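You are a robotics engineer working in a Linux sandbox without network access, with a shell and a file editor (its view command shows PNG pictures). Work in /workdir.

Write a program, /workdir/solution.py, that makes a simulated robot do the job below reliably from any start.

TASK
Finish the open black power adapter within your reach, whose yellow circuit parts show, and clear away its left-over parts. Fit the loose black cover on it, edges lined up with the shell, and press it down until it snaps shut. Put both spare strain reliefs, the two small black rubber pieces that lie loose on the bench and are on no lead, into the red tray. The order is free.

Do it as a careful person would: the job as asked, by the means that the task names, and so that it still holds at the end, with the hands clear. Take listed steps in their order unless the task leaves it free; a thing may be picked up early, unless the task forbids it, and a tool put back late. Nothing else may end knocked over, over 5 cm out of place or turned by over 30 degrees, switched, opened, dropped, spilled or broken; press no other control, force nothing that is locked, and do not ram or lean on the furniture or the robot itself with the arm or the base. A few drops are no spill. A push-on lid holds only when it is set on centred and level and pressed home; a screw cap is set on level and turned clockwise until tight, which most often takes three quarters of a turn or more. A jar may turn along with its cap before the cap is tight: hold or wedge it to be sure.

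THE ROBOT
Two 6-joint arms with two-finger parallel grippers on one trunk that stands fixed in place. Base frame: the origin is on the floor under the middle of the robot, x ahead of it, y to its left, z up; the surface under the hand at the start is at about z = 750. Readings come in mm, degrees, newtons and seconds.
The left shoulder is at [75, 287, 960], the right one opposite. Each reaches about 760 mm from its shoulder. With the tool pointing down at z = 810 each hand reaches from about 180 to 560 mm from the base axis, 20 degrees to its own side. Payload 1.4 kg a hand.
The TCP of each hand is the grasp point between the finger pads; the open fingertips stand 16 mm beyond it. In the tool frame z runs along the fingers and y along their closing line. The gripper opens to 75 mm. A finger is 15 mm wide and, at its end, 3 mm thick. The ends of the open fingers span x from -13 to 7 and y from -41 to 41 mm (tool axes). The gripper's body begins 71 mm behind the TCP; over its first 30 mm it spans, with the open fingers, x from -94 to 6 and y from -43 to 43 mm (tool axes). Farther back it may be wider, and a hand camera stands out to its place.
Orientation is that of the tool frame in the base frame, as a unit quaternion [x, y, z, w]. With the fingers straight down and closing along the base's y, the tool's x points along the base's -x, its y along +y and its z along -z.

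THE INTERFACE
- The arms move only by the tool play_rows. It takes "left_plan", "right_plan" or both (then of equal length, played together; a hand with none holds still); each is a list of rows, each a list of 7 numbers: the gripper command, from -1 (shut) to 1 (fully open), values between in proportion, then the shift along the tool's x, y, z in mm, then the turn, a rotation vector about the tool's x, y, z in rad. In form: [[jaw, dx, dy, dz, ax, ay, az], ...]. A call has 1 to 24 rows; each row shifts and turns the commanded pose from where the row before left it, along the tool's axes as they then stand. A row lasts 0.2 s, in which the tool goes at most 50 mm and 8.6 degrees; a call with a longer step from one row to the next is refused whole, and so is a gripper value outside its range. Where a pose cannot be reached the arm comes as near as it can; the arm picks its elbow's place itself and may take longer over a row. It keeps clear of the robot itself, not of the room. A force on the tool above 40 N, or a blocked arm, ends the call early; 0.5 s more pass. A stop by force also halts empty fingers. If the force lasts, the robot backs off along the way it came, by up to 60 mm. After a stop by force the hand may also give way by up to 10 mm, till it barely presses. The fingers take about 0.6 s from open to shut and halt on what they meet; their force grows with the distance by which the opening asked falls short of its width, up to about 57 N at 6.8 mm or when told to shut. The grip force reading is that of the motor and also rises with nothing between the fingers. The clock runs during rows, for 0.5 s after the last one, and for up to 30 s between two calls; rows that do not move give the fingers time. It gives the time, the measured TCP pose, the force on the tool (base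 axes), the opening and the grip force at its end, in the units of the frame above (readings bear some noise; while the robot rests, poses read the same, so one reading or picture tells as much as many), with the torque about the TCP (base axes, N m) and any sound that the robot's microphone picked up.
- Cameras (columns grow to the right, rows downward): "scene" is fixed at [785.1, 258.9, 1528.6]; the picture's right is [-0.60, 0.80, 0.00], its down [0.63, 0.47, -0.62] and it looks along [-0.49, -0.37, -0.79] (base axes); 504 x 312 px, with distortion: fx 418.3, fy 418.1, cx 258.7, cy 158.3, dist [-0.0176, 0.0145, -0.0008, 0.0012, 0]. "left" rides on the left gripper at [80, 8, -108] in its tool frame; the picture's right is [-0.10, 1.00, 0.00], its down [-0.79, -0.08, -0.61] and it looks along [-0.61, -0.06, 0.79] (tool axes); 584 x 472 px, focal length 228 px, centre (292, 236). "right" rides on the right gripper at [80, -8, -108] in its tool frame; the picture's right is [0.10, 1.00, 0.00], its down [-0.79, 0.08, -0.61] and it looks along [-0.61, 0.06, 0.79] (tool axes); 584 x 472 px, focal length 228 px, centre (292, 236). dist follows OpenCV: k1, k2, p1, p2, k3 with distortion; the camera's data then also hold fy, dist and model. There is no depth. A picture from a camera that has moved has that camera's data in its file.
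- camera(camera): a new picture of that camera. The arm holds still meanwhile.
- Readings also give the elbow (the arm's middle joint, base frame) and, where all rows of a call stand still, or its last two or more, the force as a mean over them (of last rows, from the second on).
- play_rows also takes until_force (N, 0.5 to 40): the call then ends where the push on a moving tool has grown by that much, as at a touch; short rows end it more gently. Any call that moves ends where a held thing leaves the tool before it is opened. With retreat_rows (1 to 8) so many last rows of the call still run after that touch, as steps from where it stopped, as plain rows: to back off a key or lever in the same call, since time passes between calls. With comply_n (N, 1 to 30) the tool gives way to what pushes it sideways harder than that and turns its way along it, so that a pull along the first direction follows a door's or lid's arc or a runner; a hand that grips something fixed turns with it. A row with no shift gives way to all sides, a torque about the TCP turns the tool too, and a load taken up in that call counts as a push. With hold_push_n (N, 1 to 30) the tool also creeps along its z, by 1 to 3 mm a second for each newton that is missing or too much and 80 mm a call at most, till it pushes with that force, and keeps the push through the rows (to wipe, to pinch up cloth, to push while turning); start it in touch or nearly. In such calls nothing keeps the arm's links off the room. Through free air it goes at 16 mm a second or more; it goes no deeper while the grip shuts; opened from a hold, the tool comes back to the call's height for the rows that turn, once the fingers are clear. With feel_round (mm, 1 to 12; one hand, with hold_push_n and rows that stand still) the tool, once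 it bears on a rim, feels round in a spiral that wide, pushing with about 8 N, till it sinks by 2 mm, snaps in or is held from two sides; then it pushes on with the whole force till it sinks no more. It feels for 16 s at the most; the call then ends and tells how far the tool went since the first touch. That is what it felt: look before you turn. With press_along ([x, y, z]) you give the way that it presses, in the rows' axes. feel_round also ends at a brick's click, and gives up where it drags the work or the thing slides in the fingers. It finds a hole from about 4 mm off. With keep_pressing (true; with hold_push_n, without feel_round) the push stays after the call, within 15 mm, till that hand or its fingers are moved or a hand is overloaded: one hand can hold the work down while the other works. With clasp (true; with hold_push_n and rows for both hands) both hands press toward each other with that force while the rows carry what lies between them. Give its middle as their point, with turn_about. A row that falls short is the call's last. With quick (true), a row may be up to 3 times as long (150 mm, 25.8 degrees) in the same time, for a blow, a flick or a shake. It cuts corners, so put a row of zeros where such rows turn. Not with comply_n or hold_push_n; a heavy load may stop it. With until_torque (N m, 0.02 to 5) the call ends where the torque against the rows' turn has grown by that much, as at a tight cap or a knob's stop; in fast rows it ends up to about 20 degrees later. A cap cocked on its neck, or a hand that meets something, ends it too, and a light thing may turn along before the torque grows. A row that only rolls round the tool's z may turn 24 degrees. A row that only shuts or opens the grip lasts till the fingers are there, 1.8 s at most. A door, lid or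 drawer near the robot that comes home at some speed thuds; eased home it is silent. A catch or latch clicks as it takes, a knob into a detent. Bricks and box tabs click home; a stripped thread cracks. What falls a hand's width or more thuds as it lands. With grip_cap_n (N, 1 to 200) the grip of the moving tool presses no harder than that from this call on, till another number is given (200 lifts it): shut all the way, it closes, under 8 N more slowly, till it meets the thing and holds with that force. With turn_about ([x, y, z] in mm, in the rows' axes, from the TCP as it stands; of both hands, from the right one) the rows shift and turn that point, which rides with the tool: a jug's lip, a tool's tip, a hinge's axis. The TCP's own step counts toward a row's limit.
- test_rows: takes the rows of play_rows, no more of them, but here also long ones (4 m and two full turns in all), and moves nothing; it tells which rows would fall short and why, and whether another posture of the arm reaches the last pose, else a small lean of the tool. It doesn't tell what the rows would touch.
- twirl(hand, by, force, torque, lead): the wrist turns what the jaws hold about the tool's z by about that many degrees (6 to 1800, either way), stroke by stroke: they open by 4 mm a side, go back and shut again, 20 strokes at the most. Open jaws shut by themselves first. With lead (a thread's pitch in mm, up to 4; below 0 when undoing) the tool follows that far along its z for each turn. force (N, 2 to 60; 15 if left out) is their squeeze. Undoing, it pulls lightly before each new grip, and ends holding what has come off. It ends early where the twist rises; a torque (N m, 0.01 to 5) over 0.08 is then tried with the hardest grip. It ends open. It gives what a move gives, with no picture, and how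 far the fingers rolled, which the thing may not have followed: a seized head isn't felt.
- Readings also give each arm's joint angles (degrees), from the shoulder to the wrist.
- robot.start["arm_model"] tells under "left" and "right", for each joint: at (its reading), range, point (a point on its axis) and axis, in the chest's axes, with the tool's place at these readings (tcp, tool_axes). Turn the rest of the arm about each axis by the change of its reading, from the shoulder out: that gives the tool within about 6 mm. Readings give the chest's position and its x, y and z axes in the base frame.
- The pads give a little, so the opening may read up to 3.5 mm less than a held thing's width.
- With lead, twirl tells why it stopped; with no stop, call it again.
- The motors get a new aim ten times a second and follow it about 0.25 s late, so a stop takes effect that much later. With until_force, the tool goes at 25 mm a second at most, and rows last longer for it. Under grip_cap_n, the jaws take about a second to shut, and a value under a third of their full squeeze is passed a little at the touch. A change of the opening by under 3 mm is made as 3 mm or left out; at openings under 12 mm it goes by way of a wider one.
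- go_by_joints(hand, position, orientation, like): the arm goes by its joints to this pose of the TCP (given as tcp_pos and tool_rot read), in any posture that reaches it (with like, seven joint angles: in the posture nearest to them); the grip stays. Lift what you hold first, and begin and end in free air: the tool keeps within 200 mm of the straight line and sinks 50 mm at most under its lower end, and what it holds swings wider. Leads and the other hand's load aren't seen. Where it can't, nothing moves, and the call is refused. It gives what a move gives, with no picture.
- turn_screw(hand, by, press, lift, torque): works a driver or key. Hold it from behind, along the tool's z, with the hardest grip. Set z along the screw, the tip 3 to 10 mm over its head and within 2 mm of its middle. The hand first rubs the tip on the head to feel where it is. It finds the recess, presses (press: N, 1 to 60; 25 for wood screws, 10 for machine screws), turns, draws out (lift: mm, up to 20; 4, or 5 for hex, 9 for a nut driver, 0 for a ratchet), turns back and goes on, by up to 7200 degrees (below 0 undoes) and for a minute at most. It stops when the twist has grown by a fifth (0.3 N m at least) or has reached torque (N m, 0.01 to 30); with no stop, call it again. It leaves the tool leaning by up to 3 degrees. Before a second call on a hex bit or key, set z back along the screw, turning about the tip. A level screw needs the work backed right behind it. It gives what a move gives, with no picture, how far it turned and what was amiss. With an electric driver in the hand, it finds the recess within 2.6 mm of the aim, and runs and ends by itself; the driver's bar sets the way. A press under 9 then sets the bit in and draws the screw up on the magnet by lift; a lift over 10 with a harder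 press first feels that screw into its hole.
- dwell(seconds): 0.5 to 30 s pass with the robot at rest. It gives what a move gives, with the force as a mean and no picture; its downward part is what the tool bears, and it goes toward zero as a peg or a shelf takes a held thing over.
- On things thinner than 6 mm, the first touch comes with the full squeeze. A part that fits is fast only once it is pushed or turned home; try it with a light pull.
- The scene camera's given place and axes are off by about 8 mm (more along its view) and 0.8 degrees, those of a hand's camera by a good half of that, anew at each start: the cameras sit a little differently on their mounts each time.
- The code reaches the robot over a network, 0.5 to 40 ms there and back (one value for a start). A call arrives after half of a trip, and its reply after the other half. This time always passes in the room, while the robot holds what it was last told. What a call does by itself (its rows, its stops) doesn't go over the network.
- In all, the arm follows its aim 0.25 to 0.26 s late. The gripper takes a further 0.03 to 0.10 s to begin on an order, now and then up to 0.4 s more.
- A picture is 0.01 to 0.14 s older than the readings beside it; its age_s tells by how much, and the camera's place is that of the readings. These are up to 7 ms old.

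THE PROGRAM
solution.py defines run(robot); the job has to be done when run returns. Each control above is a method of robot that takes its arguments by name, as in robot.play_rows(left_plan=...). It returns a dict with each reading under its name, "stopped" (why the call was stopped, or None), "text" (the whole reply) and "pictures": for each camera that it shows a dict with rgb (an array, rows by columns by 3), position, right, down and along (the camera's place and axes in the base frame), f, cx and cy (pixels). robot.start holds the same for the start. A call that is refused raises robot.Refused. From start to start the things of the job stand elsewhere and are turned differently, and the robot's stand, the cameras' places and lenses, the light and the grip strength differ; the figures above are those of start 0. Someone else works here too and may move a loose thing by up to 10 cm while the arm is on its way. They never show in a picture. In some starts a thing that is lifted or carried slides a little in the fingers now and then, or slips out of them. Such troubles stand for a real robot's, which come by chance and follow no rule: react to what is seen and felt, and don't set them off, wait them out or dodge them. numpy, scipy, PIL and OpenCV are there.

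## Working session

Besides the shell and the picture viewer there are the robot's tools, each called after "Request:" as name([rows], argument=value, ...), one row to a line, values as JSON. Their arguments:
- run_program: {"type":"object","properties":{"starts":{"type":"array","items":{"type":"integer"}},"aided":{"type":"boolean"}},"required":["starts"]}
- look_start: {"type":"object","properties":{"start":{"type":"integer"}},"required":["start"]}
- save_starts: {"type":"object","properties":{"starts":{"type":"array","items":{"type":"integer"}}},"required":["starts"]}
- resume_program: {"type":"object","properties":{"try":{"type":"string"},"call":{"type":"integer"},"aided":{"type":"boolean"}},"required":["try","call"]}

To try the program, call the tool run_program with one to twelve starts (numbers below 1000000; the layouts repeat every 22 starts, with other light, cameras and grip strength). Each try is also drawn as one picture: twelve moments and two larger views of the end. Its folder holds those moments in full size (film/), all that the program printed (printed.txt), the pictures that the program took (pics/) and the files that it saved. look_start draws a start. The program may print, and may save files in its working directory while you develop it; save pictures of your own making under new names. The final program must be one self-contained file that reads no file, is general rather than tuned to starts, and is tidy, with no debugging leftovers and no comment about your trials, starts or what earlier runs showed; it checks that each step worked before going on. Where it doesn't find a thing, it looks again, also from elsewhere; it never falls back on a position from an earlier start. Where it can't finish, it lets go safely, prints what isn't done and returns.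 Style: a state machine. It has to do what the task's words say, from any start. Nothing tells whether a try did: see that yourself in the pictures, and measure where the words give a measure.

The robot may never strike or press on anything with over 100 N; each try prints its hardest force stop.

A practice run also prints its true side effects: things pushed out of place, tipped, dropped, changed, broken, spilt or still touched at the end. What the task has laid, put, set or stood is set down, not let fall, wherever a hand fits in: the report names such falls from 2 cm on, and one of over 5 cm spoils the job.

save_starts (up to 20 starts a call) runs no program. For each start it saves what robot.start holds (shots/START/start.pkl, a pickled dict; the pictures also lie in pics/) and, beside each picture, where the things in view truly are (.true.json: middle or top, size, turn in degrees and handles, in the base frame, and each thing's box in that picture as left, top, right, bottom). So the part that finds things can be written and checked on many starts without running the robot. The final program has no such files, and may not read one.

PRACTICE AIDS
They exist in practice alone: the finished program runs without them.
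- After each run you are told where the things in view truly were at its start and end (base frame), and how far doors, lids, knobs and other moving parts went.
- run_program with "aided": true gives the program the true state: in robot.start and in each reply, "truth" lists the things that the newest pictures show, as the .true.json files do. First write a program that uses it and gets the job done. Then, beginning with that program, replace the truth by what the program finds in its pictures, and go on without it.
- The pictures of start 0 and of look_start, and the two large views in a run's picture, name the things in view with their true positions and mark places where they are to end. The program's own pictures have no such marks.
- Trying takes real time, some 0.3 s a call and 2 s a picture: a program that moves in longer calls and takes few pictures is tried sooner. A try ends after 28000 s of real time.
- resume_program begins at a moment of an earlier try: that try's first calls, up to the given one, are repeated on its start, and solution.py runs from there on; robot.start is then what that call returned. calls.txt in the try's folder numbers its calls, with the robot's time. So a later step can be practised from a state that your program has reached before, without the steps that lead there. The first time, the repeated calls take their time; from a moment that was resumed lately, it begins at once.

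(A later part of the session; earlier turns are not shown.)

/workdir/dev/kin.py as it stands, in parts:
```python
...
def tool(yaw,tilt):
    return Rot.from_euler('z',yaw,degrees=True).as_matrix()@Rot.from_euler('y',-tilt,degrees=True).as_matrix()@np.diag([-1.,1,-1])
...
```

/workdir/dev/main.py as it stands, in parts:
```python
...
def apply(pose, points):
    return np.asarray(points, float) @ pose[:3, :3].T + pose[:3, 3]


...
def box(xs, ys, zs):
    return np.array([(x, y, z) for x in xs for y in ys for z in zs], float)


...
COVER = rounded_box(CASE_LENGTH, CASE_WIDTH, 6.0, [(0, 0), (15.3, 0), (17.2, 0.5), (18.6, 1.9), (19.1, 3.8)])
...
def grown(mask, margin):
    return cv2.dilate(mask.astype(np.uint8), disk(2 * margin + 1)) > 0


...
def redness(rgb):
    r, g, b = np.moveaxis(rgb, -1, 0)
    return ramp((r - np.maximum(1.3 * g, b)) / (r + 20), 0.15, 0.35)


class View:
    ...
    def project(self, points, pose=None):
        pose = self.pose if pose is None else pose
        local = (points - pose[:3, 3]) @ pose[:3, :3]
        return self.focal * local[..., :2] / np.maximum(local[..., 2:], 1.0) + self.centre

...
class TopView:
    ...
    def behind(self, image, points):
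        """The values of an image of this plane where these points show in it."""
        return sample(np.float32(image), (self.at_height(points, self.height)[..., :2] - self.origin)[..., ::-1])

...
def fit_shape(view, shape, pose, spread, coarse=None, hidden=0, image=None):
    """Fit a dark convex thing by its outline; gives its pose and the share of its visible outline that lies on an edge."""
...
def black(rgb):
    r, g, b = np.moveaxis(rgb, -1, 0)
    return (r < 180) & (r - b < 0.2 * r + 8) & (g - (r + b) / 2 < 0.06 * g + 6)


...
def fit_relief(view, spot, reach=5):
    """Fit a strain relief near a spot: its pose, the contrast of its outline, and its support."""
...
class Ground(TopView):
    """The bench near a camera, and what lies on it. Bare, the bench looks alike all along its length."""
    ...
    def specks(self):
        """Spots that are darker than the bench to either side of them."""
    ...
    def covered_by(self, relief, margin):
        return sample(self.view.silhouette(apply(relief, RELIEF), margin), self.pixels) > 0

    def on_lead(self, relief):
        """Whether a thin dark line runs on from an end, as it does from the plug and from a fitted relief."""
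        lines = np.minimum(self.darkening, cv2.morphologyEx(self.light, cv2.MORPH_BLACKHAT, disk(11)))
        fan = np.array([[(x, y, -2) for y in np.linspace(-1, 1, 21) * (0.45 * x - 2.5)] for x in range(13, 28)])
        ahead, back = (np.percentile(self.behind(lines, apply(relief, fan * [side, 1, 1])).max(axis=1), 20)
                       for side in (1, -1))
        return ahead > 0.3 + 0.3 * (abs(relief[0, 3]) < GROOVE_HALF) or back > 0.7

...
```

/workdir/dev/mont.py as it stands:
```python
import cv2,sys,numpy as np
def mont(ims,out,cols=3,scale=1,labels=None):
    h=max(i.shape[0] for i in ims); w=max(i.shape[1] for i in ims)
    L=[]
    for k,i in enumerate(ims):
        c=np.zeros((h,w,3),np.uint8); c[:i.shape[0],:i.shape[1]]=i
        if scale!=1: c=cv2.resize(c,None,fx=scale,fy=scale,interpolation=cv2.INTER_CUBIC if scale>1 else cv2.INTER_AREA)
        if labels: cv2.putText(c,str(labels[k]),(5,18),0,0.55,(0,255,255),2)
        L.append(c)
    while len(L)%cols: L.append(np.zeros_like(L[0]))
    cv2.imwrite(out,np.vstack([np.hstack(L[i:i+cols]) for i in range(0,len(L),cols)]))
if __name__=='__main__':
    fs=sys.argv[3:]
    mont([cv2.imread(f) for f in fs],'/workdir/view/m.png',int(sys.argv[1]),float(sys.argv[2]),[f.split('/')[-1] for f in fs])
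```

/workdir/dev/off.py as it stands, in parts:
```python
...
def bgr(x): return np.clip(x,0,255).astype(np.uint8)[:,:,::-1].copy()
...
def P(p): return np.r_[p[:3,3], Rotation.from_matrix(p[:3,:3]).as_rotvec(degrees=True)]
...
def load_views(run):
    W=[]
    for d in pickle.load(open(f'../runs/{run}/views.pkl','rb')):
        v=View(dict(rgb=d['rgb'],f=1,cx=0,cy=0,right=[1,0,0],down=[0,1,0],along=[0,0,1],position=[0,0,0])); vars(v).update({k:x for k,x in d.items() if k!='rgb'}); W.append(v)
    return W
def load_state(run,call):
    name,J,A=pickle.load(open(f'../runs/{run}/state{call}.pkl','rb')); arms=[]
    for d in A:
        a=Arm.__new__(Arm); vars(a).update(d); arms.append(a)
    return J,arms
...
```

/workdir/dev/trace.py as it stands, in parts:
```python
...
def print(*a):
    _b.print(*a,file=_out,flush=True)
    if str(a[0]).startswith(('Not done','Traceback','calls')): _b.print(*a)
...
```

```bash
cd /workdir; cat dev/off.py; cat dev/t24.py; ls runs/053_start44/pics | head -5
```

```text
from main import *
import pickle,json,time,sys
from mont import mont
np.set_printoptions(precision=1,suppress=True,linewidth=200)
class R: pass
def true_bench(T):
    B=flat(0,0,0,-45); ad=[t['centre'] for t in T if t['name']=='closed power adapter'][0]
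    return flat((apply(inv(B),ad)[0]+16.2)*2**.5,0,0,-45)
def tpose(T,name,B):
    return [np.r_[apply(inv(B),t['centre']),wrapped(t['yaw']+90+45,360),t['tilt']] for t in T if t['name']==name]
def start_views(s):
    r=R(); r.start=pickle.load(open(f'../shots/{s}/start.pkl','rb'))
    arms=[Arm(r,h) for h in ('left','right')]
    T=[t for c in ('scene','left','right') for t in json.load(open(f'../shots/{s}/pics/000_{c}.true.json'))['things']]
    T=list({(t['name'],tuple(t['centre'])):t for t in T}.values())
    B=find_bench(View(r.start['pictures']['scene']),[a.view_of(r.start['pictures'][a.side]) for a in arms])
    for a in arms: a.use_bench(B)
    return B,T,[a.place(a.view_of(r.start['pictures'][a.side])) for a in arms]+[scene_view(r.start['pictures']['scene'],B)]
def old_views(run):
    L=pickle.load(open(f'../runs/{run}/log.pkl','rb')); r=R(); r.start=L[0][2]
    arms={h:Arm(r,h) for h in ('left','right')}; T=r.start['truth']
    B=true_bench(T)
    for a in arms.values(): a.use_bench(B)
    out=[]
    for t,k,rep in L:
        if t=='shot':
            a=arms[k[0]]; a.note(rep); v=a.place(a.view_of(rep['pictures'][k[0]])); v.tag=k; v.error=a.error; out.append(v)
    return B,T,out
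def bgr(x): return np.clip(x,0,255).astype(np.uint8)[:,:,::-1].copy()
def draw(im,v,shape,pose,col=(255,0,255),sc=1,hidden=0):
    p,_=outline(v,shape,pose); px=v.project(apply(pose,p))
    for q in px[v.shows(px,hidden)]: cv2.circle(im,tuple(np.round((q+.5)*sc-.5).astype(int)),0,col,-1)
def P(p): return np.r_[p[:3,3], Rotation.from_matrix(p[:3,:3]).as_rotvec(degrees=True)]
def run_views(run, side='left', pre=None, mount=None):
    """all pictures of one arm in a logged run, placed"""
    L=pickle.load(open(f'../runs/{run}/log.pkl','rb'))
    if pre: L=pickle.load(open(f'../runs/{pre[0]}/log.pkl','rb'))[:pre[1]+1]+L[1:]
    r=R(); r.start=L[0][2]; arms=[Arm(r,h) for h in ('left','right')]; pics=r.start['pictures']
    B=find_bench(View(pics['scene']),[a.view_of(pics[a.side]) for a in arms]); a=arms[side=='right']; a.use_bench(B)
    out=[a.place(a.view_of(pics[side]))]; out[0].call=0
    for i,(n,k,rep) in enumerate(L[1:],1):
        if n!='camera': a.note(rep)
        elif k['camera']==side:
            v=a.place(a.view_of(rep['pictures'][side])); v.call=i; v.tool=a.pose; v.opening=a.opening; v.error=a.error; out.append(v)
            if len(out)==4: a.mount=fit_mount(out,a.nominal_mount,a.opening)[0]
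    return B,out
def line(im,v,pts,col,sc):
    px=(v.project(pts)+.5)*sc-.5
    for q in px: cv2.circle(im,tuple(np.round(q).astype(int)),1,col,-1)
def dense(ring,n=3.):
    out=[]
    for a,b in zip(ring,np.roll(ring,-1,0)):
        k=max(1,int(norm(b-a)/n)); out+=[a+(b-a)*t/k for t in range(k)]
    return np.array(out)
def zoom(v,pts,sc,gain=1.5,pad=8):
    px=v.project(pts); lo=np.maximum(px.min(0)-pad,0).astype(int); hi=(px.max(0)+pad).astype(int)
    im=cv2.resize(bgr(255*(v.rgb/255*gain)**.8),None,fx=sc,fy=sc,interpolation=cv2.INTER_CUBIC)
    return im,np.s_[lo[1]*sc:hi[1]*sc,lo[0]*sc:hi[0]*sc]
def saved_views(run):
    bench,TB,T,D=pickle.load(open(f'../runs/{run}/views.pkl','rb')); W=[]
    for d in D:
        v=View.__new__(View); vars(v).update(d); W.append(v)
    return bench,TB,T,W
def load_views(run):
    W=[]
    for d in pickle.load(open(f'../runs/{run}/views.pkl','rb')):
        v=View(dict(rgb=d['rgb'],f=1,cx=0,cy=0,right=[1,0,0],down=[0,1,0],along=[0,0,1],position=[0,0,0])); vars(v).update({k:x for k,x in d.items() if k!='rgb'}); W.append(v)
    return W
def load_state(run,call):
    name,J,A=pickle.load(open(f'../runs/{run}/state{call}.pkl','rb')); arms=[]
    for d in A:
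        a=Arm.__new__(Arm); vars(a).update(d); arms.append(a)
    return J,arms
def log(run): return pickle.load(open(f'../runs/{run}/log.pkl','rb'))
from off import *
ims=[];lab=[]
for run in ('032_start12','032_start15','032_start37','032_start20','032_start7'):
    bench,TB,T,W=saved_views(run)
    r=R(); r.start=pickle.load(open(f'../runs/{run}/log.pkl','rb'))[0][2]; arm=Arm(r,'right'); arm.use_bench(bench)
    R_=[apply(inv(TB),t['centre']) for t in T if t['name']=='spare strain relief']; print(run,R_)
    for k,v in enumerate(W):
        t0=time.time(); g=Ground(v); n=len(g.specks()); F=g.reliefs(); t1=time.time()-t0
        print('  ',k,n,[np.r_[np.int32(p[:2,3]),int(yaw_of(p))].tolist() for p in F],'%.1fs'%t1)
        if k in (5,7):
            tr=R_[(k-5)//2]; F=[p for p in F if norm(p[:2,3]-tr[:2])<35]
            if not F: continue
            t0=time.time(); G=plan_grip(arm,g,F[0]); H=g.heights(F[0]); c=np.int32(F[0][:2,3]-g.origin)
            im=bgr(g.rgb*1.3); im[...,0]=np.clip((H-749)*12,0,255); im=cv2.resize(im[c[0]-50:c[0]+50,c[1]-60:c[1]+60],None,fx=3,fy=3)
            if G:
                for side in (1,-1):
                    pts=apply(G[0],fingertip(G[1],side)); 
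                    for sl,col in ((np.s_[:4],(255,255,255)),(np.s_[4:],(0,255,255))):
                        q=((pts[sl,:2]-g.origin-c+[50,60]+.5)*3)[:,::-1]; cv2.polylines(im,[cv2.convexHull(np.int32(q))],True,col)
            ims.append(im); lab.append('%s l%d w%d y%d %.1fs'%(run[9:],tilt_of(G[0]),G[1],wrapped(G[2]),time.time()-t0) if G else 'none')
    tray,s=find_tray(W[9],bench); t0=time.time(); p=plan_release(arm,tray,[]); a=apply(inv(tray)@p,[6,0,16]); p2=plan_release(arm,tray,[a[:2]])
    print('  tray',s,reliefs_in(W[9],tray),a,tilt_of(p),apply(inv(tray)@p2,[6,0,16]),tilt_of(p2),time.time()-t0)
mont(ims,'../view/m.png',4,1,lab)
000_left.json
000_left.png
000_right.json
000_right.png
000_scene.json
```

```bash
cd /workdir/dev; cat > t53.py <<'E'
from off import *
run=sys.argv[1]; lo,hi=int(sys.argv[2]),int(sys.argv[3]); spot=np.array([float(x) for x in sys.argv[4].split(',')])
W=[v for v in load_views(run) if lo<=v.call<=hi]
ims=[];lab=[]
for v in W[:12]:
    g=Ground(v); sp=[s for s in g.specks() if norm(s[:2]-spot[:2])<30]
    print(v.call,P(v.tool),'specks',sp)
    for s in sp:
        p,c,su=fit_relief(v,s)
        colour = np.median(g.behind(g.rgb, apply(p, box(range(-8, 4), (-1, 0, 1), [0]))), axis=0)
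        own = g.covered_by(p, 2); ring = grown(own, 4) & ~own
        odd = (abs(g.darkening) > 0.75) | g.cloth | (redness(g.rgb) > 0.5)
        print('   ',P(p),'c%d s%.2f'%(c,su),colour,black(colour),'odd %.2f'%odd[ring].mean(),'lead',g.on_lead(p))
    q=v.project(spot).astype(int); im=bgr(v.rgb); cv2.circle(im,tuple(q),25,(255,0,255),1); ims.append(im); lab.append(str(v.call))
mont(ims[:6],'../view/m.png',3,0.9,lab)
E
python3 t53.py 053_start44 513 525 -177,-71,754
```

```text
513 [133.6 -94.1 887.7 -82.8 139.4  13.9] specks []
516 [ -52.7 -133.2  901.2  119.1 -134.2    1.4] specks [array([-173.5,  -70.3,  754. ])]
    [-178.   -71.1  754.    -0.    -0.  -178.5] c56 s0.77 [31.9 31.6 32.2] True odd 0.00 lead False
518 [-168.3  -84.7  862.1 -133.1  112.3    7.6] specks []
520 [ -67.9  -37.5  891.4 -113.5  122.6   17.2] specks [array([-172.5,  -68. ,  754. ])]
    [-177.7  -68.3  754.    -0.    -0.  -176.8] c47 s0.63 [38.2 37.  36.7] True odd 0.00 lead False
522 [-168.9  -84.4  865.9 -132.2  114.     8.3] specks []
524 [ -70.  -257.9  901.7  116.7 -136.5   -2.8] specks []
```

View /workdir/view/m.png

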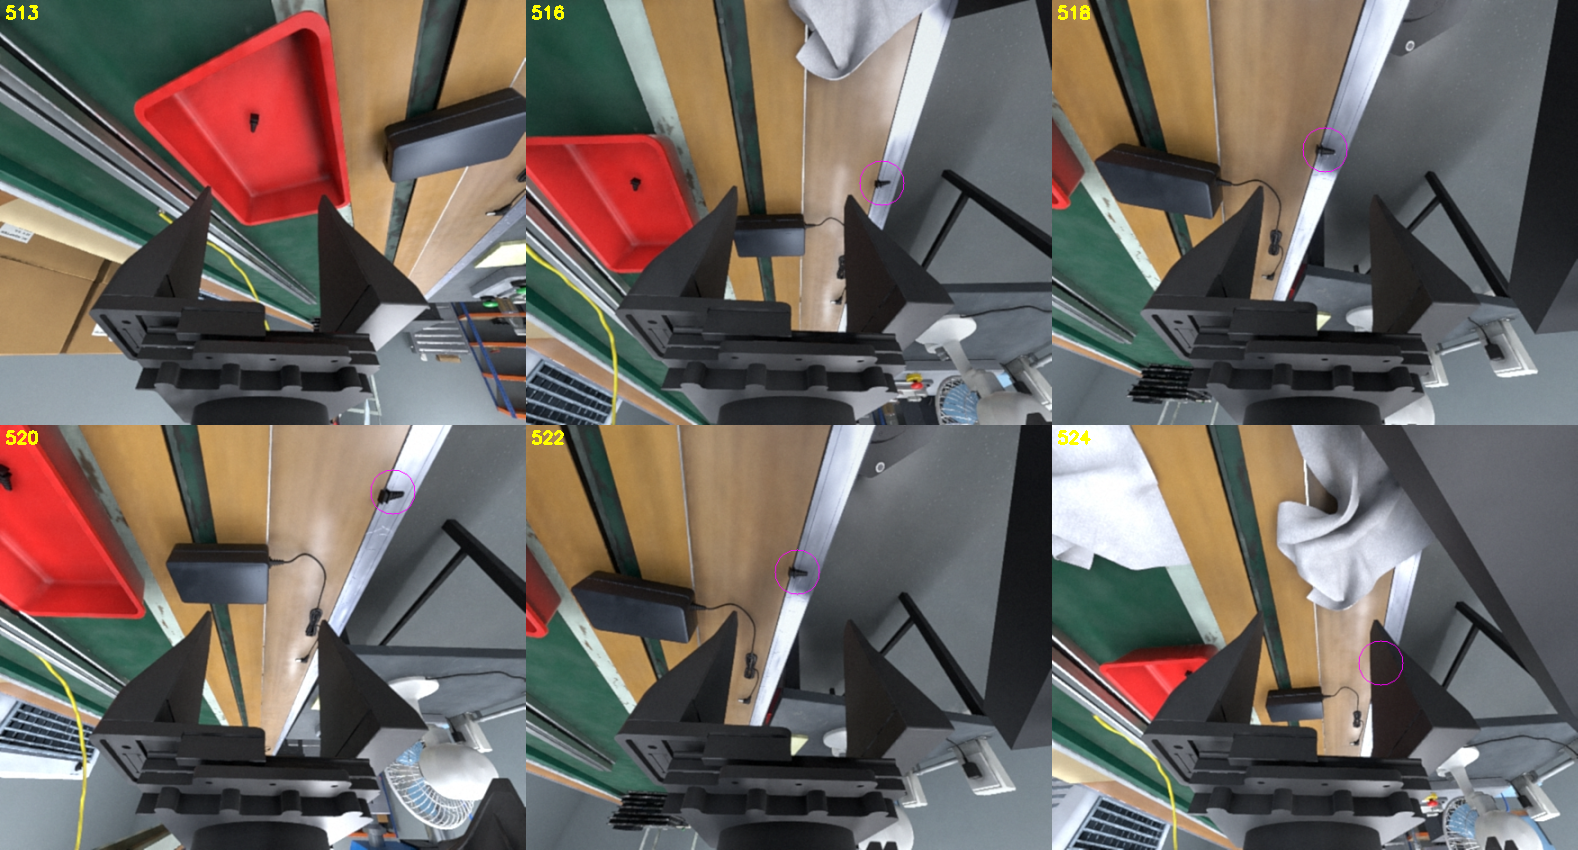

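```bash
cd /workdir/dev; cat > t54.py <<'E'
from off import *
run=sys.argv[1]; call=int(sys.argv[2]); spot=np.array([float(x) for x in sys.argv[3].split(',')])
v=[v for v in load_views(run) if v.call==call][0]
g=Ground(v); c=np.int32(spot[:2]-g.origin); S=np.s_[max(c[0]-60,0):c[0]+60,c[1]-90:c[1]+90]
dips = cv2.morphologyEx(g.light, cv2.MORPH_BLACKHAT, np.ones((1, 35), np.uint8))
dips = cv2.GaussianBlur(np.minimum(dips, 0.8) * g.valid, (0, 0), 3.5)
f=lambda m:cv2.cvtColor(np.uint8(np.clip(m[S]*255.,0,255)),cv2.COLOR_GRAY2BGR)
print(dips[S].max(), g.usual[S[0],0].round(1)[::4], g.distance[tuple(c)], g.eye)
mont([bgr(g.rgb[S]),f(g.valid),f(g.dark),f(g.cases),f(dips),f(g.darkening)],'../view/m.png',3,2,'rgb valid dark cases dips darkening'.split())
E
python3 t54.py 053_start44 518 -177,-71,754
```

```text
0.67835987 [0.  0.  0.  0.  0.  0.  0.  0.  0.  0.  5.6 5.6 5.6 5.6 5.5 5.5 5.4 4.9 5.  5.  4.9 4.9 4.9 4.8 4.9 4.9 5.  5.  5.  5. ] 223.539668244195 [-145.  -172.6  953.5]
```

View /workdir/view/m.png

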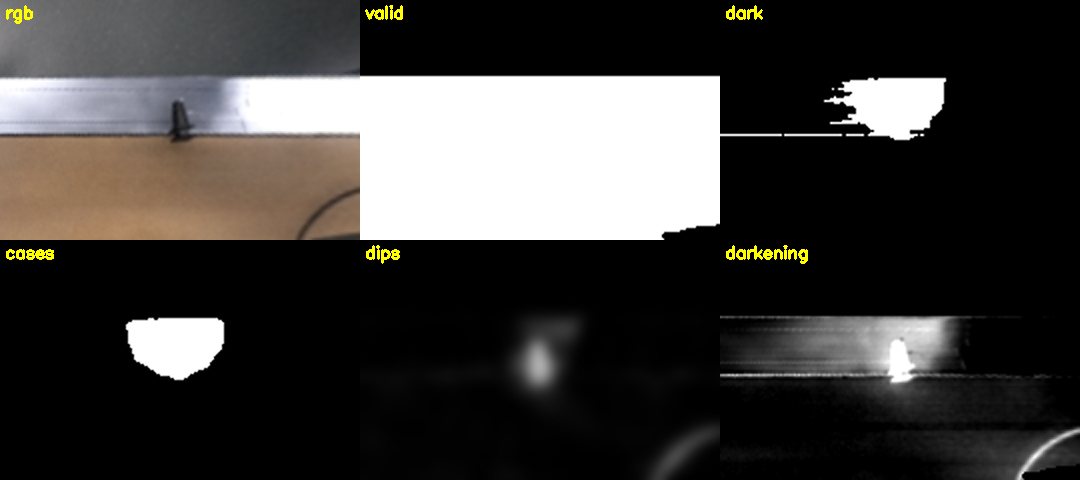

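```bash
cd /workdir; sed -n 1,50p runs/053_start44/trace.txt | cut -c1-170; cat dev/t40.py
```

```text
== find_adapter #4
  no cover #7
  mount True [-4.7  3.5 -0.6]
== tuck_wire #11
  shell (-16.7 -4.6 756.0 y2.1) tip [-42.2 -32.   40.8] wire 0.67 [[-33, -25, 19], [-39, -28, 22]]
  shell (-16.6 -5.0 756.0 y2.0) tip [-43.2 -31.2  24.9] wire 0.75 [[-33, -25, 19], [-39, -28, 22]]
  shell (-16.6 -5.4 756.0 y2.0) tip [-42.4 -30.7  21.6] wire 0.61 [[-33, -25, 19], [-39, -28, 22]]
  shell (-16.6 -5.3 756.0 y2.0) tip [-42.5 -30.6  21.7] wire 0.58 [[-33, -25, 19], [-39, -28, 22]]
  shell (-16.6 -6.4 756.0 y1.9) tip [-42.5 -30.7  40.5] wire 0.08 [[-31, -15, 9], [-48, -16, 17]]
== grip_cover #37
  grip 57.3
== line_up_cover #55
  #58 below True rel [-2.4  0.5 41.3 -0.  -0.7  0.3] shell (-16.8 -6.9 756.4 y1.9)
  #78 below True rel [ 1.2  0.5 39.8  0.3 -0.8  0.3] shell (-16.8 -7.2 756.4 y1.9)
  #88 below True rel [ 1.3  0.2 38.5 -0.  -2.7  1. ] shell (-16.9 -7.0 756.4 y1.9)
  #118 below True rel [ 2.3 -0.  39.5  0.1 -2.6  0.1] shell (-17.2 -7.1 756.4 y1.9)
  creep failed [ 0.5  0.3  0.9 -0.1  0.3  0. ] F-1.0
  #159 below True rel [ 0.9 -1.6 33.9 -0.1  5.3 -1.5] shell (-17.8 -6.7 756.4 y1.9)
  #192 below True rel [ 0.7 -1.7 37.3 -0.   0.7 -0.3] shell (-17.8 -4.9 756.4 y1.9)
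  #203 below True rel [ 1.9  0.4 39.   0.1 -1.5  0.6] shell (-17.7 -4.5 756.4 y1.9)
  #222 below True rel [ 1.1  1.4 39.8  0.1 -2.3  0.6] shell (-18.0 -5.4 756.4 y1.9)
  #249 below True rel [ 1.3  0.5 36.1 -0.1  3.4 -0.8] shell (-18.8 -6.4 756.4 y1.9)
  #279 below True rel [ 1.4 -0.5 39.4  0.1 -1.8  0.4] shell (-18.8 -5.6 756.4 y1.9)
== lay_cover_aside #298
  feel True tip z 758.6
== find_adapter #309
== grip_cover #313
  grip 57.3
== line_up_cover #331
  #334 below True rel [-1.5 -0.2 41.5  0.1  0.3 -0.6] shell (-19.2 -6.8 756.6 y0.8)
  #351 below True rel [ 1.6  0.2 38.6  0.1 -0.6  0. ] shell (-19.1 -7.0 756.6 y0.8)
== seat_cover #351
  #388 below True rel [ 1.2 -0.2 26.3  0.1 -0.5  0. ] shell (-19.1 -6.5 756.6 y0.8)
== check_cover #390
  #391 on shell [ 0.7 -0.7 21.4 -3.1 -3.9  0.2] truth [-0.   0.  22.5] yaw 0 tilt 4 | adapter [487.0, 15.0] -134 0
== square_cover #391
  grip 58.1
  #409 on shell [ 1.4 -0.1 18.8 -0.3 -0.1  0.1] truth [-0.   0.  19.5] yaw 0 tilt 0 | adapter [487.0, 15.0] -134 0
== press_cover #409
  feel True tip z 795.1
   #434 play_rows: heard: snap
== check_cover #437
  #438 on shell [ 1.5  2.1 17.4  0.1 -0.2  0.1] truth [-0.   0.  18.5] yaw 0 tilt 0 | adapter [487.0, 15.0] -134 0
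== check_tray #441
  tray (156.3 -52.2 750.0 y-90.0) has []
== find_relief #445
  mount True [-2.1 -2.1  5.8]
  relief False (-177.8 -73.2 754.0 y-177.9)
  relief True (-25.8 -144.5 760.0 y119.8)
== grip_relief #454
from off import *
run=sys.argv[1]; calls=list(map(int,sys.argv[2:])); L=log(run); ims=[];lab=[]
def truth(c):
    T={t['name']:t for t in L[c][2].get('truth',[])}
    a=T.get('closed power adapter'); k=T.get('adapter cover')
    return a and k and (apply(inv(flat(*a['centre'][:2],756,a['yaw']+90)),k['centre']),k['yaw']-a['yaw'],k['tilt'],a['centre'],a['yaw'],a['tilt'])
W=[v for v in load_views(run) if calls[0]<=v.call<=calls[1]]
for v in W[:6]:
    print(v.call,truth(v.call),'lean %.0f'%tilt_of(v.tool))
    im,sl=zoom(v,apply(v.shell,box((-60,55),(-38,38),(0,60))),3,1.6,2) if hasattr(v,'shell') else (bgr(v.rgb),np.s_[:,:])
    if hasattr(v,'held'): draw(im,v,COVER,v.tool@v.held,(0,255,0),3)
    if hasattr(v,'shell'): draw(im,v,SHELL,v.shell,(255,0,255),3)
    ims.append(im[sl]); lab.append(v.call)
mont(ims,'../view/m.png',3,1,lab)
```

```bash
cd /workdir/dev; python3 t40.py 053_start44 58 192; python3 - <<'E'
from off import *
W=[v for v in load_views('053_start44') if 54<=v.call<=390 and hasattr(v,'held')]
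for v in W: print(v.call, P(inv(W[0].held)@v.held), 'tool',P(inv(W[0].tool)@v.tool))
E
```

```text
58 (array([-3.6, -0.6, 51. ]), 0.0, 0, [489.0, 14.0, 772.0], -133.0, 0) lean 22
78 (array([ 0.7, -0.7, 49. ]), 0.0, 1, [489.0, 14.0, 772.0], -133.0, 0) lean 21
88 (array([-0. , -1.4, 46. ]), -1.0, 1, [489.0, 14.0, 772.0], -133.0, 0) lean 21
118 (array([ 1.4, -1.5, 46. ]), -1.0, 3, [488.0, 14.0, 772.0], -133.0, 0) lean 19
159 (array([ 0.7, -0.7, 44. ]), -2.0, 6, [488.0, 14.0, 772.0], -133.0, 0) lean 16
192 (array([-0. , -1.4, 47. ]), 0.0, 1, [488.0, 14.0, 772.0], -133.0, 0) lean 21
58 [ 0.  0.  0. -0. -0. -0.] tool [-0. -0.  0. -0. -0. -0.]
78 [ 0.1  0.2  0.4  0.1 -0.6  0.3] tool [-2.8 -0.5  3.2 -0.1  0.5  0.4]
88 [ 0.2  0.7  1.5  0.  -2.9  1.1] tool [-2.  -0.9  5.3  0.2  1.   0.3]
118 [ 0.5  0.7  3.   0.1 -5.1  1.1] tool [-2.9 -1.2  5.8  0.4  3.2  1.2]
159 [-0.  -0.3 -0.7 -0.   0.4 -0.3] tool [-1.9 -1.4  7.2  0.6  5.5  1.4]
192 [-0.1 -0.3 -0.6 -0.1  0.7 -0.5] tool [-1.1  0.1  4.   0.   0.7  0.1]
203 [ 0.1  0.1  0.4  0.1 -0.9  0.1] tool [-2.2  2.1  3.8 -0.1  0.2 -0.2]
222 [ 0.3  0.5  1.5  0.1 -3.1  0.7] tool [-1.4  2.   3.6  0.1  1.5  0.4]
249 [-0.  -0.2 -0.6  0.   0.4 -0.2] tool [-1.3  0.9  4.9  0.4  3.7  0.7]
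279 [ 0.2  0.2  0.6  0.1 -1.4  0.3] tool [-0.8  0.1  2.9  0.   0.3  0.1]
334 [-0.6 -0.4 -2.8 -0.5 10.3 -0.3] tool [ 3.4  0.1 -3.   0.2 -9.3  1.7]
351 [-0.6 -0.4 -2.9 -0.6 10.3 -0.3] tool [  2.    0.    0.9  -0.3 -10.2   1.2]
388 [-0.6 -0.4 -2.9 -0.6 10.3 -0.3] tool [  6.8   0.2  12.1  -0.2 -10.1   1.2]
```

View /workdir/view/m.png

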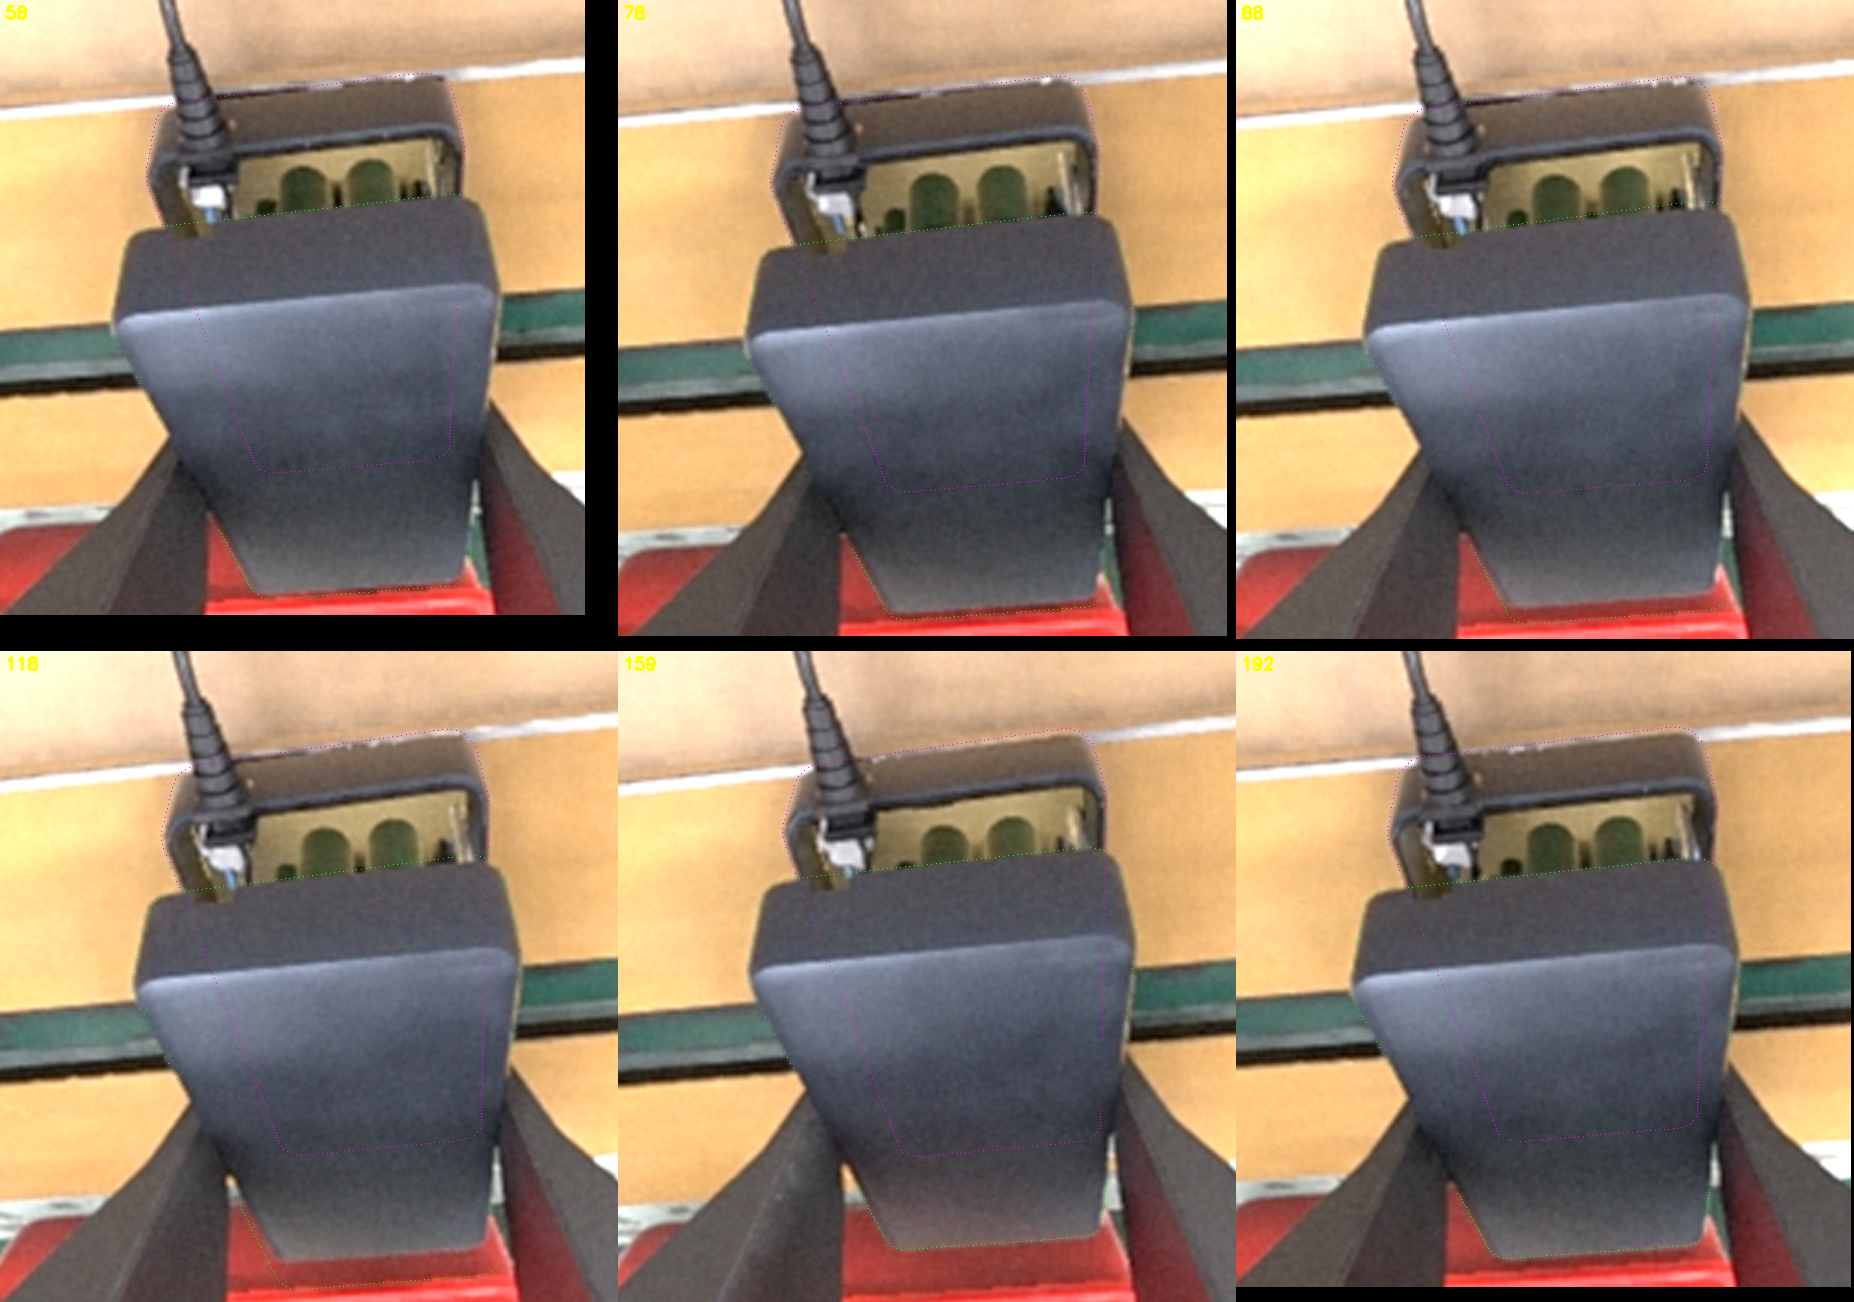

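```bash
cd /workdir/dev; cat > t55.py <<'E'
from off import *
import glob,re
for run in sys.argv[1:]:
    W=load_views(run); T=open(f'../runs/{run}/trace.txt').read()
    marks=[(m[0],int(m[1])) for m in re.findall(r'== (\w+) #(\d+)',T)]
    for (pn,_),(n,c) in zip(marks,marks[1:]):
        if n=='line_up_cover' and pn=='grip_cover':
            J,_=load_state(run,c); held=J['held']; end=min([k for m,k in marks if k>c and m not in('line_up_cover','seat_cover')]+[9999])
            out=[]
            for v in W:
                if c<v.call<=end and v.opening<65:
                    s0=fit_shape(v,COVER,v.tool@held,np.full(6,.01))[1]
                    p,s1=fit_shape(v,COVER,v.tool@held,[2,1,2,.5,3,.5]); q,s2=fit_shape(v,COVER,v.tool@held,[2,1,2,.5,3,.5],[4,.5,4,0,6,0])
                    d=P(inv(v.tool@held)@p); e=P(inv(v.tool@held)@q)
                    out.append('%d:%.2f %+.2f(%.1f,%.1f) %+.2f(%.1f,%.1f)'%(v.call,s0,s1-s0,d[0],d[4],s2-s0,e[0],e[4]))
            print(run,c,' | '.join(out[:2]+out[2:][-2:]))
E
ls ../runs | tail -32 | tr '\n' ' '; python3 t55.py 053_start44 053_start53 $(ls ../runs | grep -E '^04[2-8]')
```

```text
031_start3 032_start12 032_start15 032_start20 032_start37 032_start7 033_start0 034_start0 035_start0 036_start0 037_start0 038_start0 039_start0 039_start1 040_start0 041_start0 041_start1 042_start0 043_start2 043_start7 044_start7 045_start7 046_start7 047_start7 048_start0 048_start9 049_start0 050_start0 051_start0 052_start0 053_start44 053_start53 053_start44 55 58:0.46 +0.16(0.1,-1.1) +0.16(0.1,-1.1) | 78:0.48 +0.14(0.2,-1.7) +0.16(0.2,-1.8) | 249:0.67 +0.03(0.1,-0.7) +0.03(0.1,-0.7) | 279:0.51 +0.08(0.3,-2.5) +0.09(0.3,-2.5)
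053_start44 331 334:0.70 -0.00(0.2,-0.1) -0.00(0.2,-0.1) | 351:0.68 -0.00(0.2,-0.1) +0.00(0.2,-0.1) | 388:0.53 +0.00(-0.0,0.3) +0.03(1.7,-10.6)
053_start53 71 74:0.59 +0.00(-0.2,0.3) -0.08(0.0,-0.7) | 83:0.41 +0.11(0.0,-1.3) +0.16(0.2,-1.3) | 162:0.37 +0.18(0.4,-0.7) +0.17(-0.3,-24.8) | 171:0.51 +0.06(0.3,-0.2) +0.04(-0.1,-24.9)
043_start2 71 74:0.57 +0.07(0.2,-0.4) +0.07(0.3,-0.4) | 80:0.56 +0.06(0.3,-0.5) +0.06(0.4,-0.5) | 92:0.49 -0.00(0.1,0.1) +0.11(1.3,-10.9)
043_start7 63 66:0.74 +0.01(0.3,0.1) +0.01(0.3,0.1) | 75:0.73 +0.03(0.3,0.0) +0.03(0.4,-0.0) | 99:0.53 +0.03(-0.1,0.5) +0.07(1.3,-7.8) | 107:0.51 +0.04(-0.0,0.5) +0.10(1.2,-7.6)
043_start7 131 134:0.48 +0.04(1.1,-0.6) +0.34(0.9,1.1) | 167:0.31 +0.42(0.8,0.5) +0.42(0.9,0.4) | 189:0.42 +0.32(0.6,1.0) +0.32(0.7,0.9) | 212:0.47 +0.01(0.3,-0.6) +0.14(1.7,-7.2)
043_start7 240 243:0.38 +0.50(0.9,1.4) +0.52(1.0,1.3) | 268:0.51 +0.11(0.6,0.8) +0.27(0.8,1.4) | 310:0.41 +0.05(0.6,0.0) +0.22(1.9,-7.5) | 313:0.45 +0.07(0.6,0.5) +0.16(1.8,-7.3)
043_start7 342 345:0.50 +0.39(0.6,0.7) +0.40(0.7,0.7) | 362:0.51 +0.17(0.4,0.6) +0.08(0.8,-0.9) | 412:0.44 +0.27(0.5,0.5) +0.28(0.5,0.5) | 439:0.43 +0.07(0.2,-0.8) +0.17(1.7,-9.3)
043_start7 462 465:0.47 +0.03(-0.2,-0.3) +0.35(0.6,1.1) | 492:0.51 +0.25(0.7,1.0) +0.24(0.7,1.0) | 560:0.51 -0.09(0.4,-0.3) +0.05(1.9,-9.0) | 563:0.52 -0.05(0.3,0.3) +0.06(1.8,-8.9)
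048_start0 55 58:0.69 +0.03(0.4,-0.2) +0.03(0.4,-0.2) | 69:0.74 +0.02(0.2,0.1) +0.02(0.3,0.1) | 121:0.40 +0.10(-0.0,0.6) +0.17(1.3,-11.8) | 149:0.38 +0.12(0.0,0.8) +0.19(1.5,-12.2)
048_start0 168 171:0.32 +0.35(0.6,0.6) +0.31(0.2,2.7) | 183:0.16 +0.52(0.1,2.9) +0.34(1.1,-4.6) | 335:0.18 +0.46(0.2,2.5) +0.31(1.1,-4.4) | 371:0.30 +0.45(0.5,1.0) +0.45(0.5,1.0)
048_start0 436 439:0.73 +0.02(0.3,-0.2) +0.01(0.3,-0.2) | 445:0.66 +0.04(0.3,-0.4) +0.05(0.4,-0.4) | 466:0.53 +0.16(0.5,-1.1) +0.15(0.5,-1.1) | 486:0.40 +0.11(-0.1,0.9) +0.12(1.6,-15.7)
048_start0 502 505:0.17 +0.38(2.8,-0.7) +0.26(4.2,-2.1) | 527:0.29 +0.16(2.0,0.9) +0.11(4.4,-4.6)
048_start0 561 564:0.47 +0.21(0.4,-0.7) +0.21(0.4,-0.7) | 579:0.55 +0.07(0.2,0.2) +0.09(0.3,0.2) | 621:0.59 +0.01(0.2,0.2) +0.01(0.3,0.2) | 636:0.43 +0.11(-0.1,0.8) +0.12(1.6,-15.4)
048_start0 655 658:0.25 +0.22(1.1,-2.5) +0.45(3.1,1.2) | 680:0.23 +0.30(1.1,1.7) +0.26(3.4,-3.7) | 717:0.20 +0.32(0.6,1.4) +0.31(3.4,-2.0)
048_start0 758 761:0.56 +0.16(0.3,-0.9) +0.15(0.3,-0.9) | 771:0.54 +0.20(0.4,-0.6) +0.20(0.5,-0.6) | 804:0.67 -0.01(0.2,0.1) -0.17(0.4,-0.6) | 818:0.41 +0.12(-0.1,0.8) +0.15(1.6,-14.9)
048_start0 840 843:0.47 +0.06(-0.5,-0.1) +0.03(-0.6,-0.0) | 849:0.34 +0.13(-1.3,1.8) +0.07(-0.2,-4.9)
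048_start0 880 883:0.51 +0.14(0.4,-1.1) +0.14(0.4,-1.1) | 905:0.62 +0.05(0.2,0.1) +0.04(0.2,0.1) | 960:0.66 +0.03(0.2,0.1) +0.03(0.2,0.1) | 995:0.44 +0.08(-0.0,0.6) +0.07(1.9,-14.2)
048_start0 1018 1021:0.26 +0.07(0.6,-0.4) +0.20(3.4,-2.2)
048_start9 101 104:0.52 +0.08(0.2,-1.3) +0.06(0.3,-1.4) | 108:0.60 +0.08(-0.1,0.5) -0.04(0.3,-2.1) | 147:0.55 +0.02(-0.1,0.2) +0.01(0.3,-1.9) | 167:0.55 -0.01(0.2,0.1) -0.16(0.1,-0.8)
048_start9 200 203:0.19 +0.07(-0.3,-0.6) +0.51(4.0,-2.8) | 222:0.13 +0.09(0.2,-0.1) +0.45(3.2,2.4)
048_start9 259 262:0.47 +0.15(0.3,-0.7) +0.05(0.5,-1.7) | 274:0.57 +0.01(0.1,-0.2) +0.03(0.2,-0.2) | 294:0.40 +0.02(0.2,-0.0) +0.12(2.0,-12.6) | 308:0.40 +0.02(0.3,0.0) -0.00(-1.2,-25.9)
048_start9 332 335:0.05 +0.44(3.9,-2.3) +0.79(4.0,1.0) | 365:0.07 +0.15(2.3,-3.4) +0.50(4.7,-2.8) | 380:0.07 +0.19(1.0,-1.6) +0.35(4.2,1.6) | 388:0.06 +0.44(0.3,-2.5) +0.42(2.2,-22.9)
048_start9 411 414:0.34 +0.05(0.6,0.2) +0.33(3.1,3.4) | 455:0.28 +0.08(2.7,-0.7) +0.36(3.0,3.3) | 534:0.50 +0.07(0.5,-0.5) +0.07(3.0,-1.6) | 564:0.43 +0.15(0.6,-0.7) +0.17(3.2,-1.9)
048_start9 590 593:0.38 +0.05(0.3,-0.0) +0.06(0.2,0.3)
048_start9 633 636:0.51 -0.00(-0.1,0.1) +0.06(0.3,-1.6)
048_start9 673 676:0.70 -0.02(-0.2,0.2) -0.00(-0.1,0.2)
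048_start9 719 722:0.49 +0.08(-0.0,-1.4) +0.08(0.2,-1.4)
048_start9 762 765:0.53 +0.06(-0.0,-1.7) +0.06(0.1,-1.7)
```

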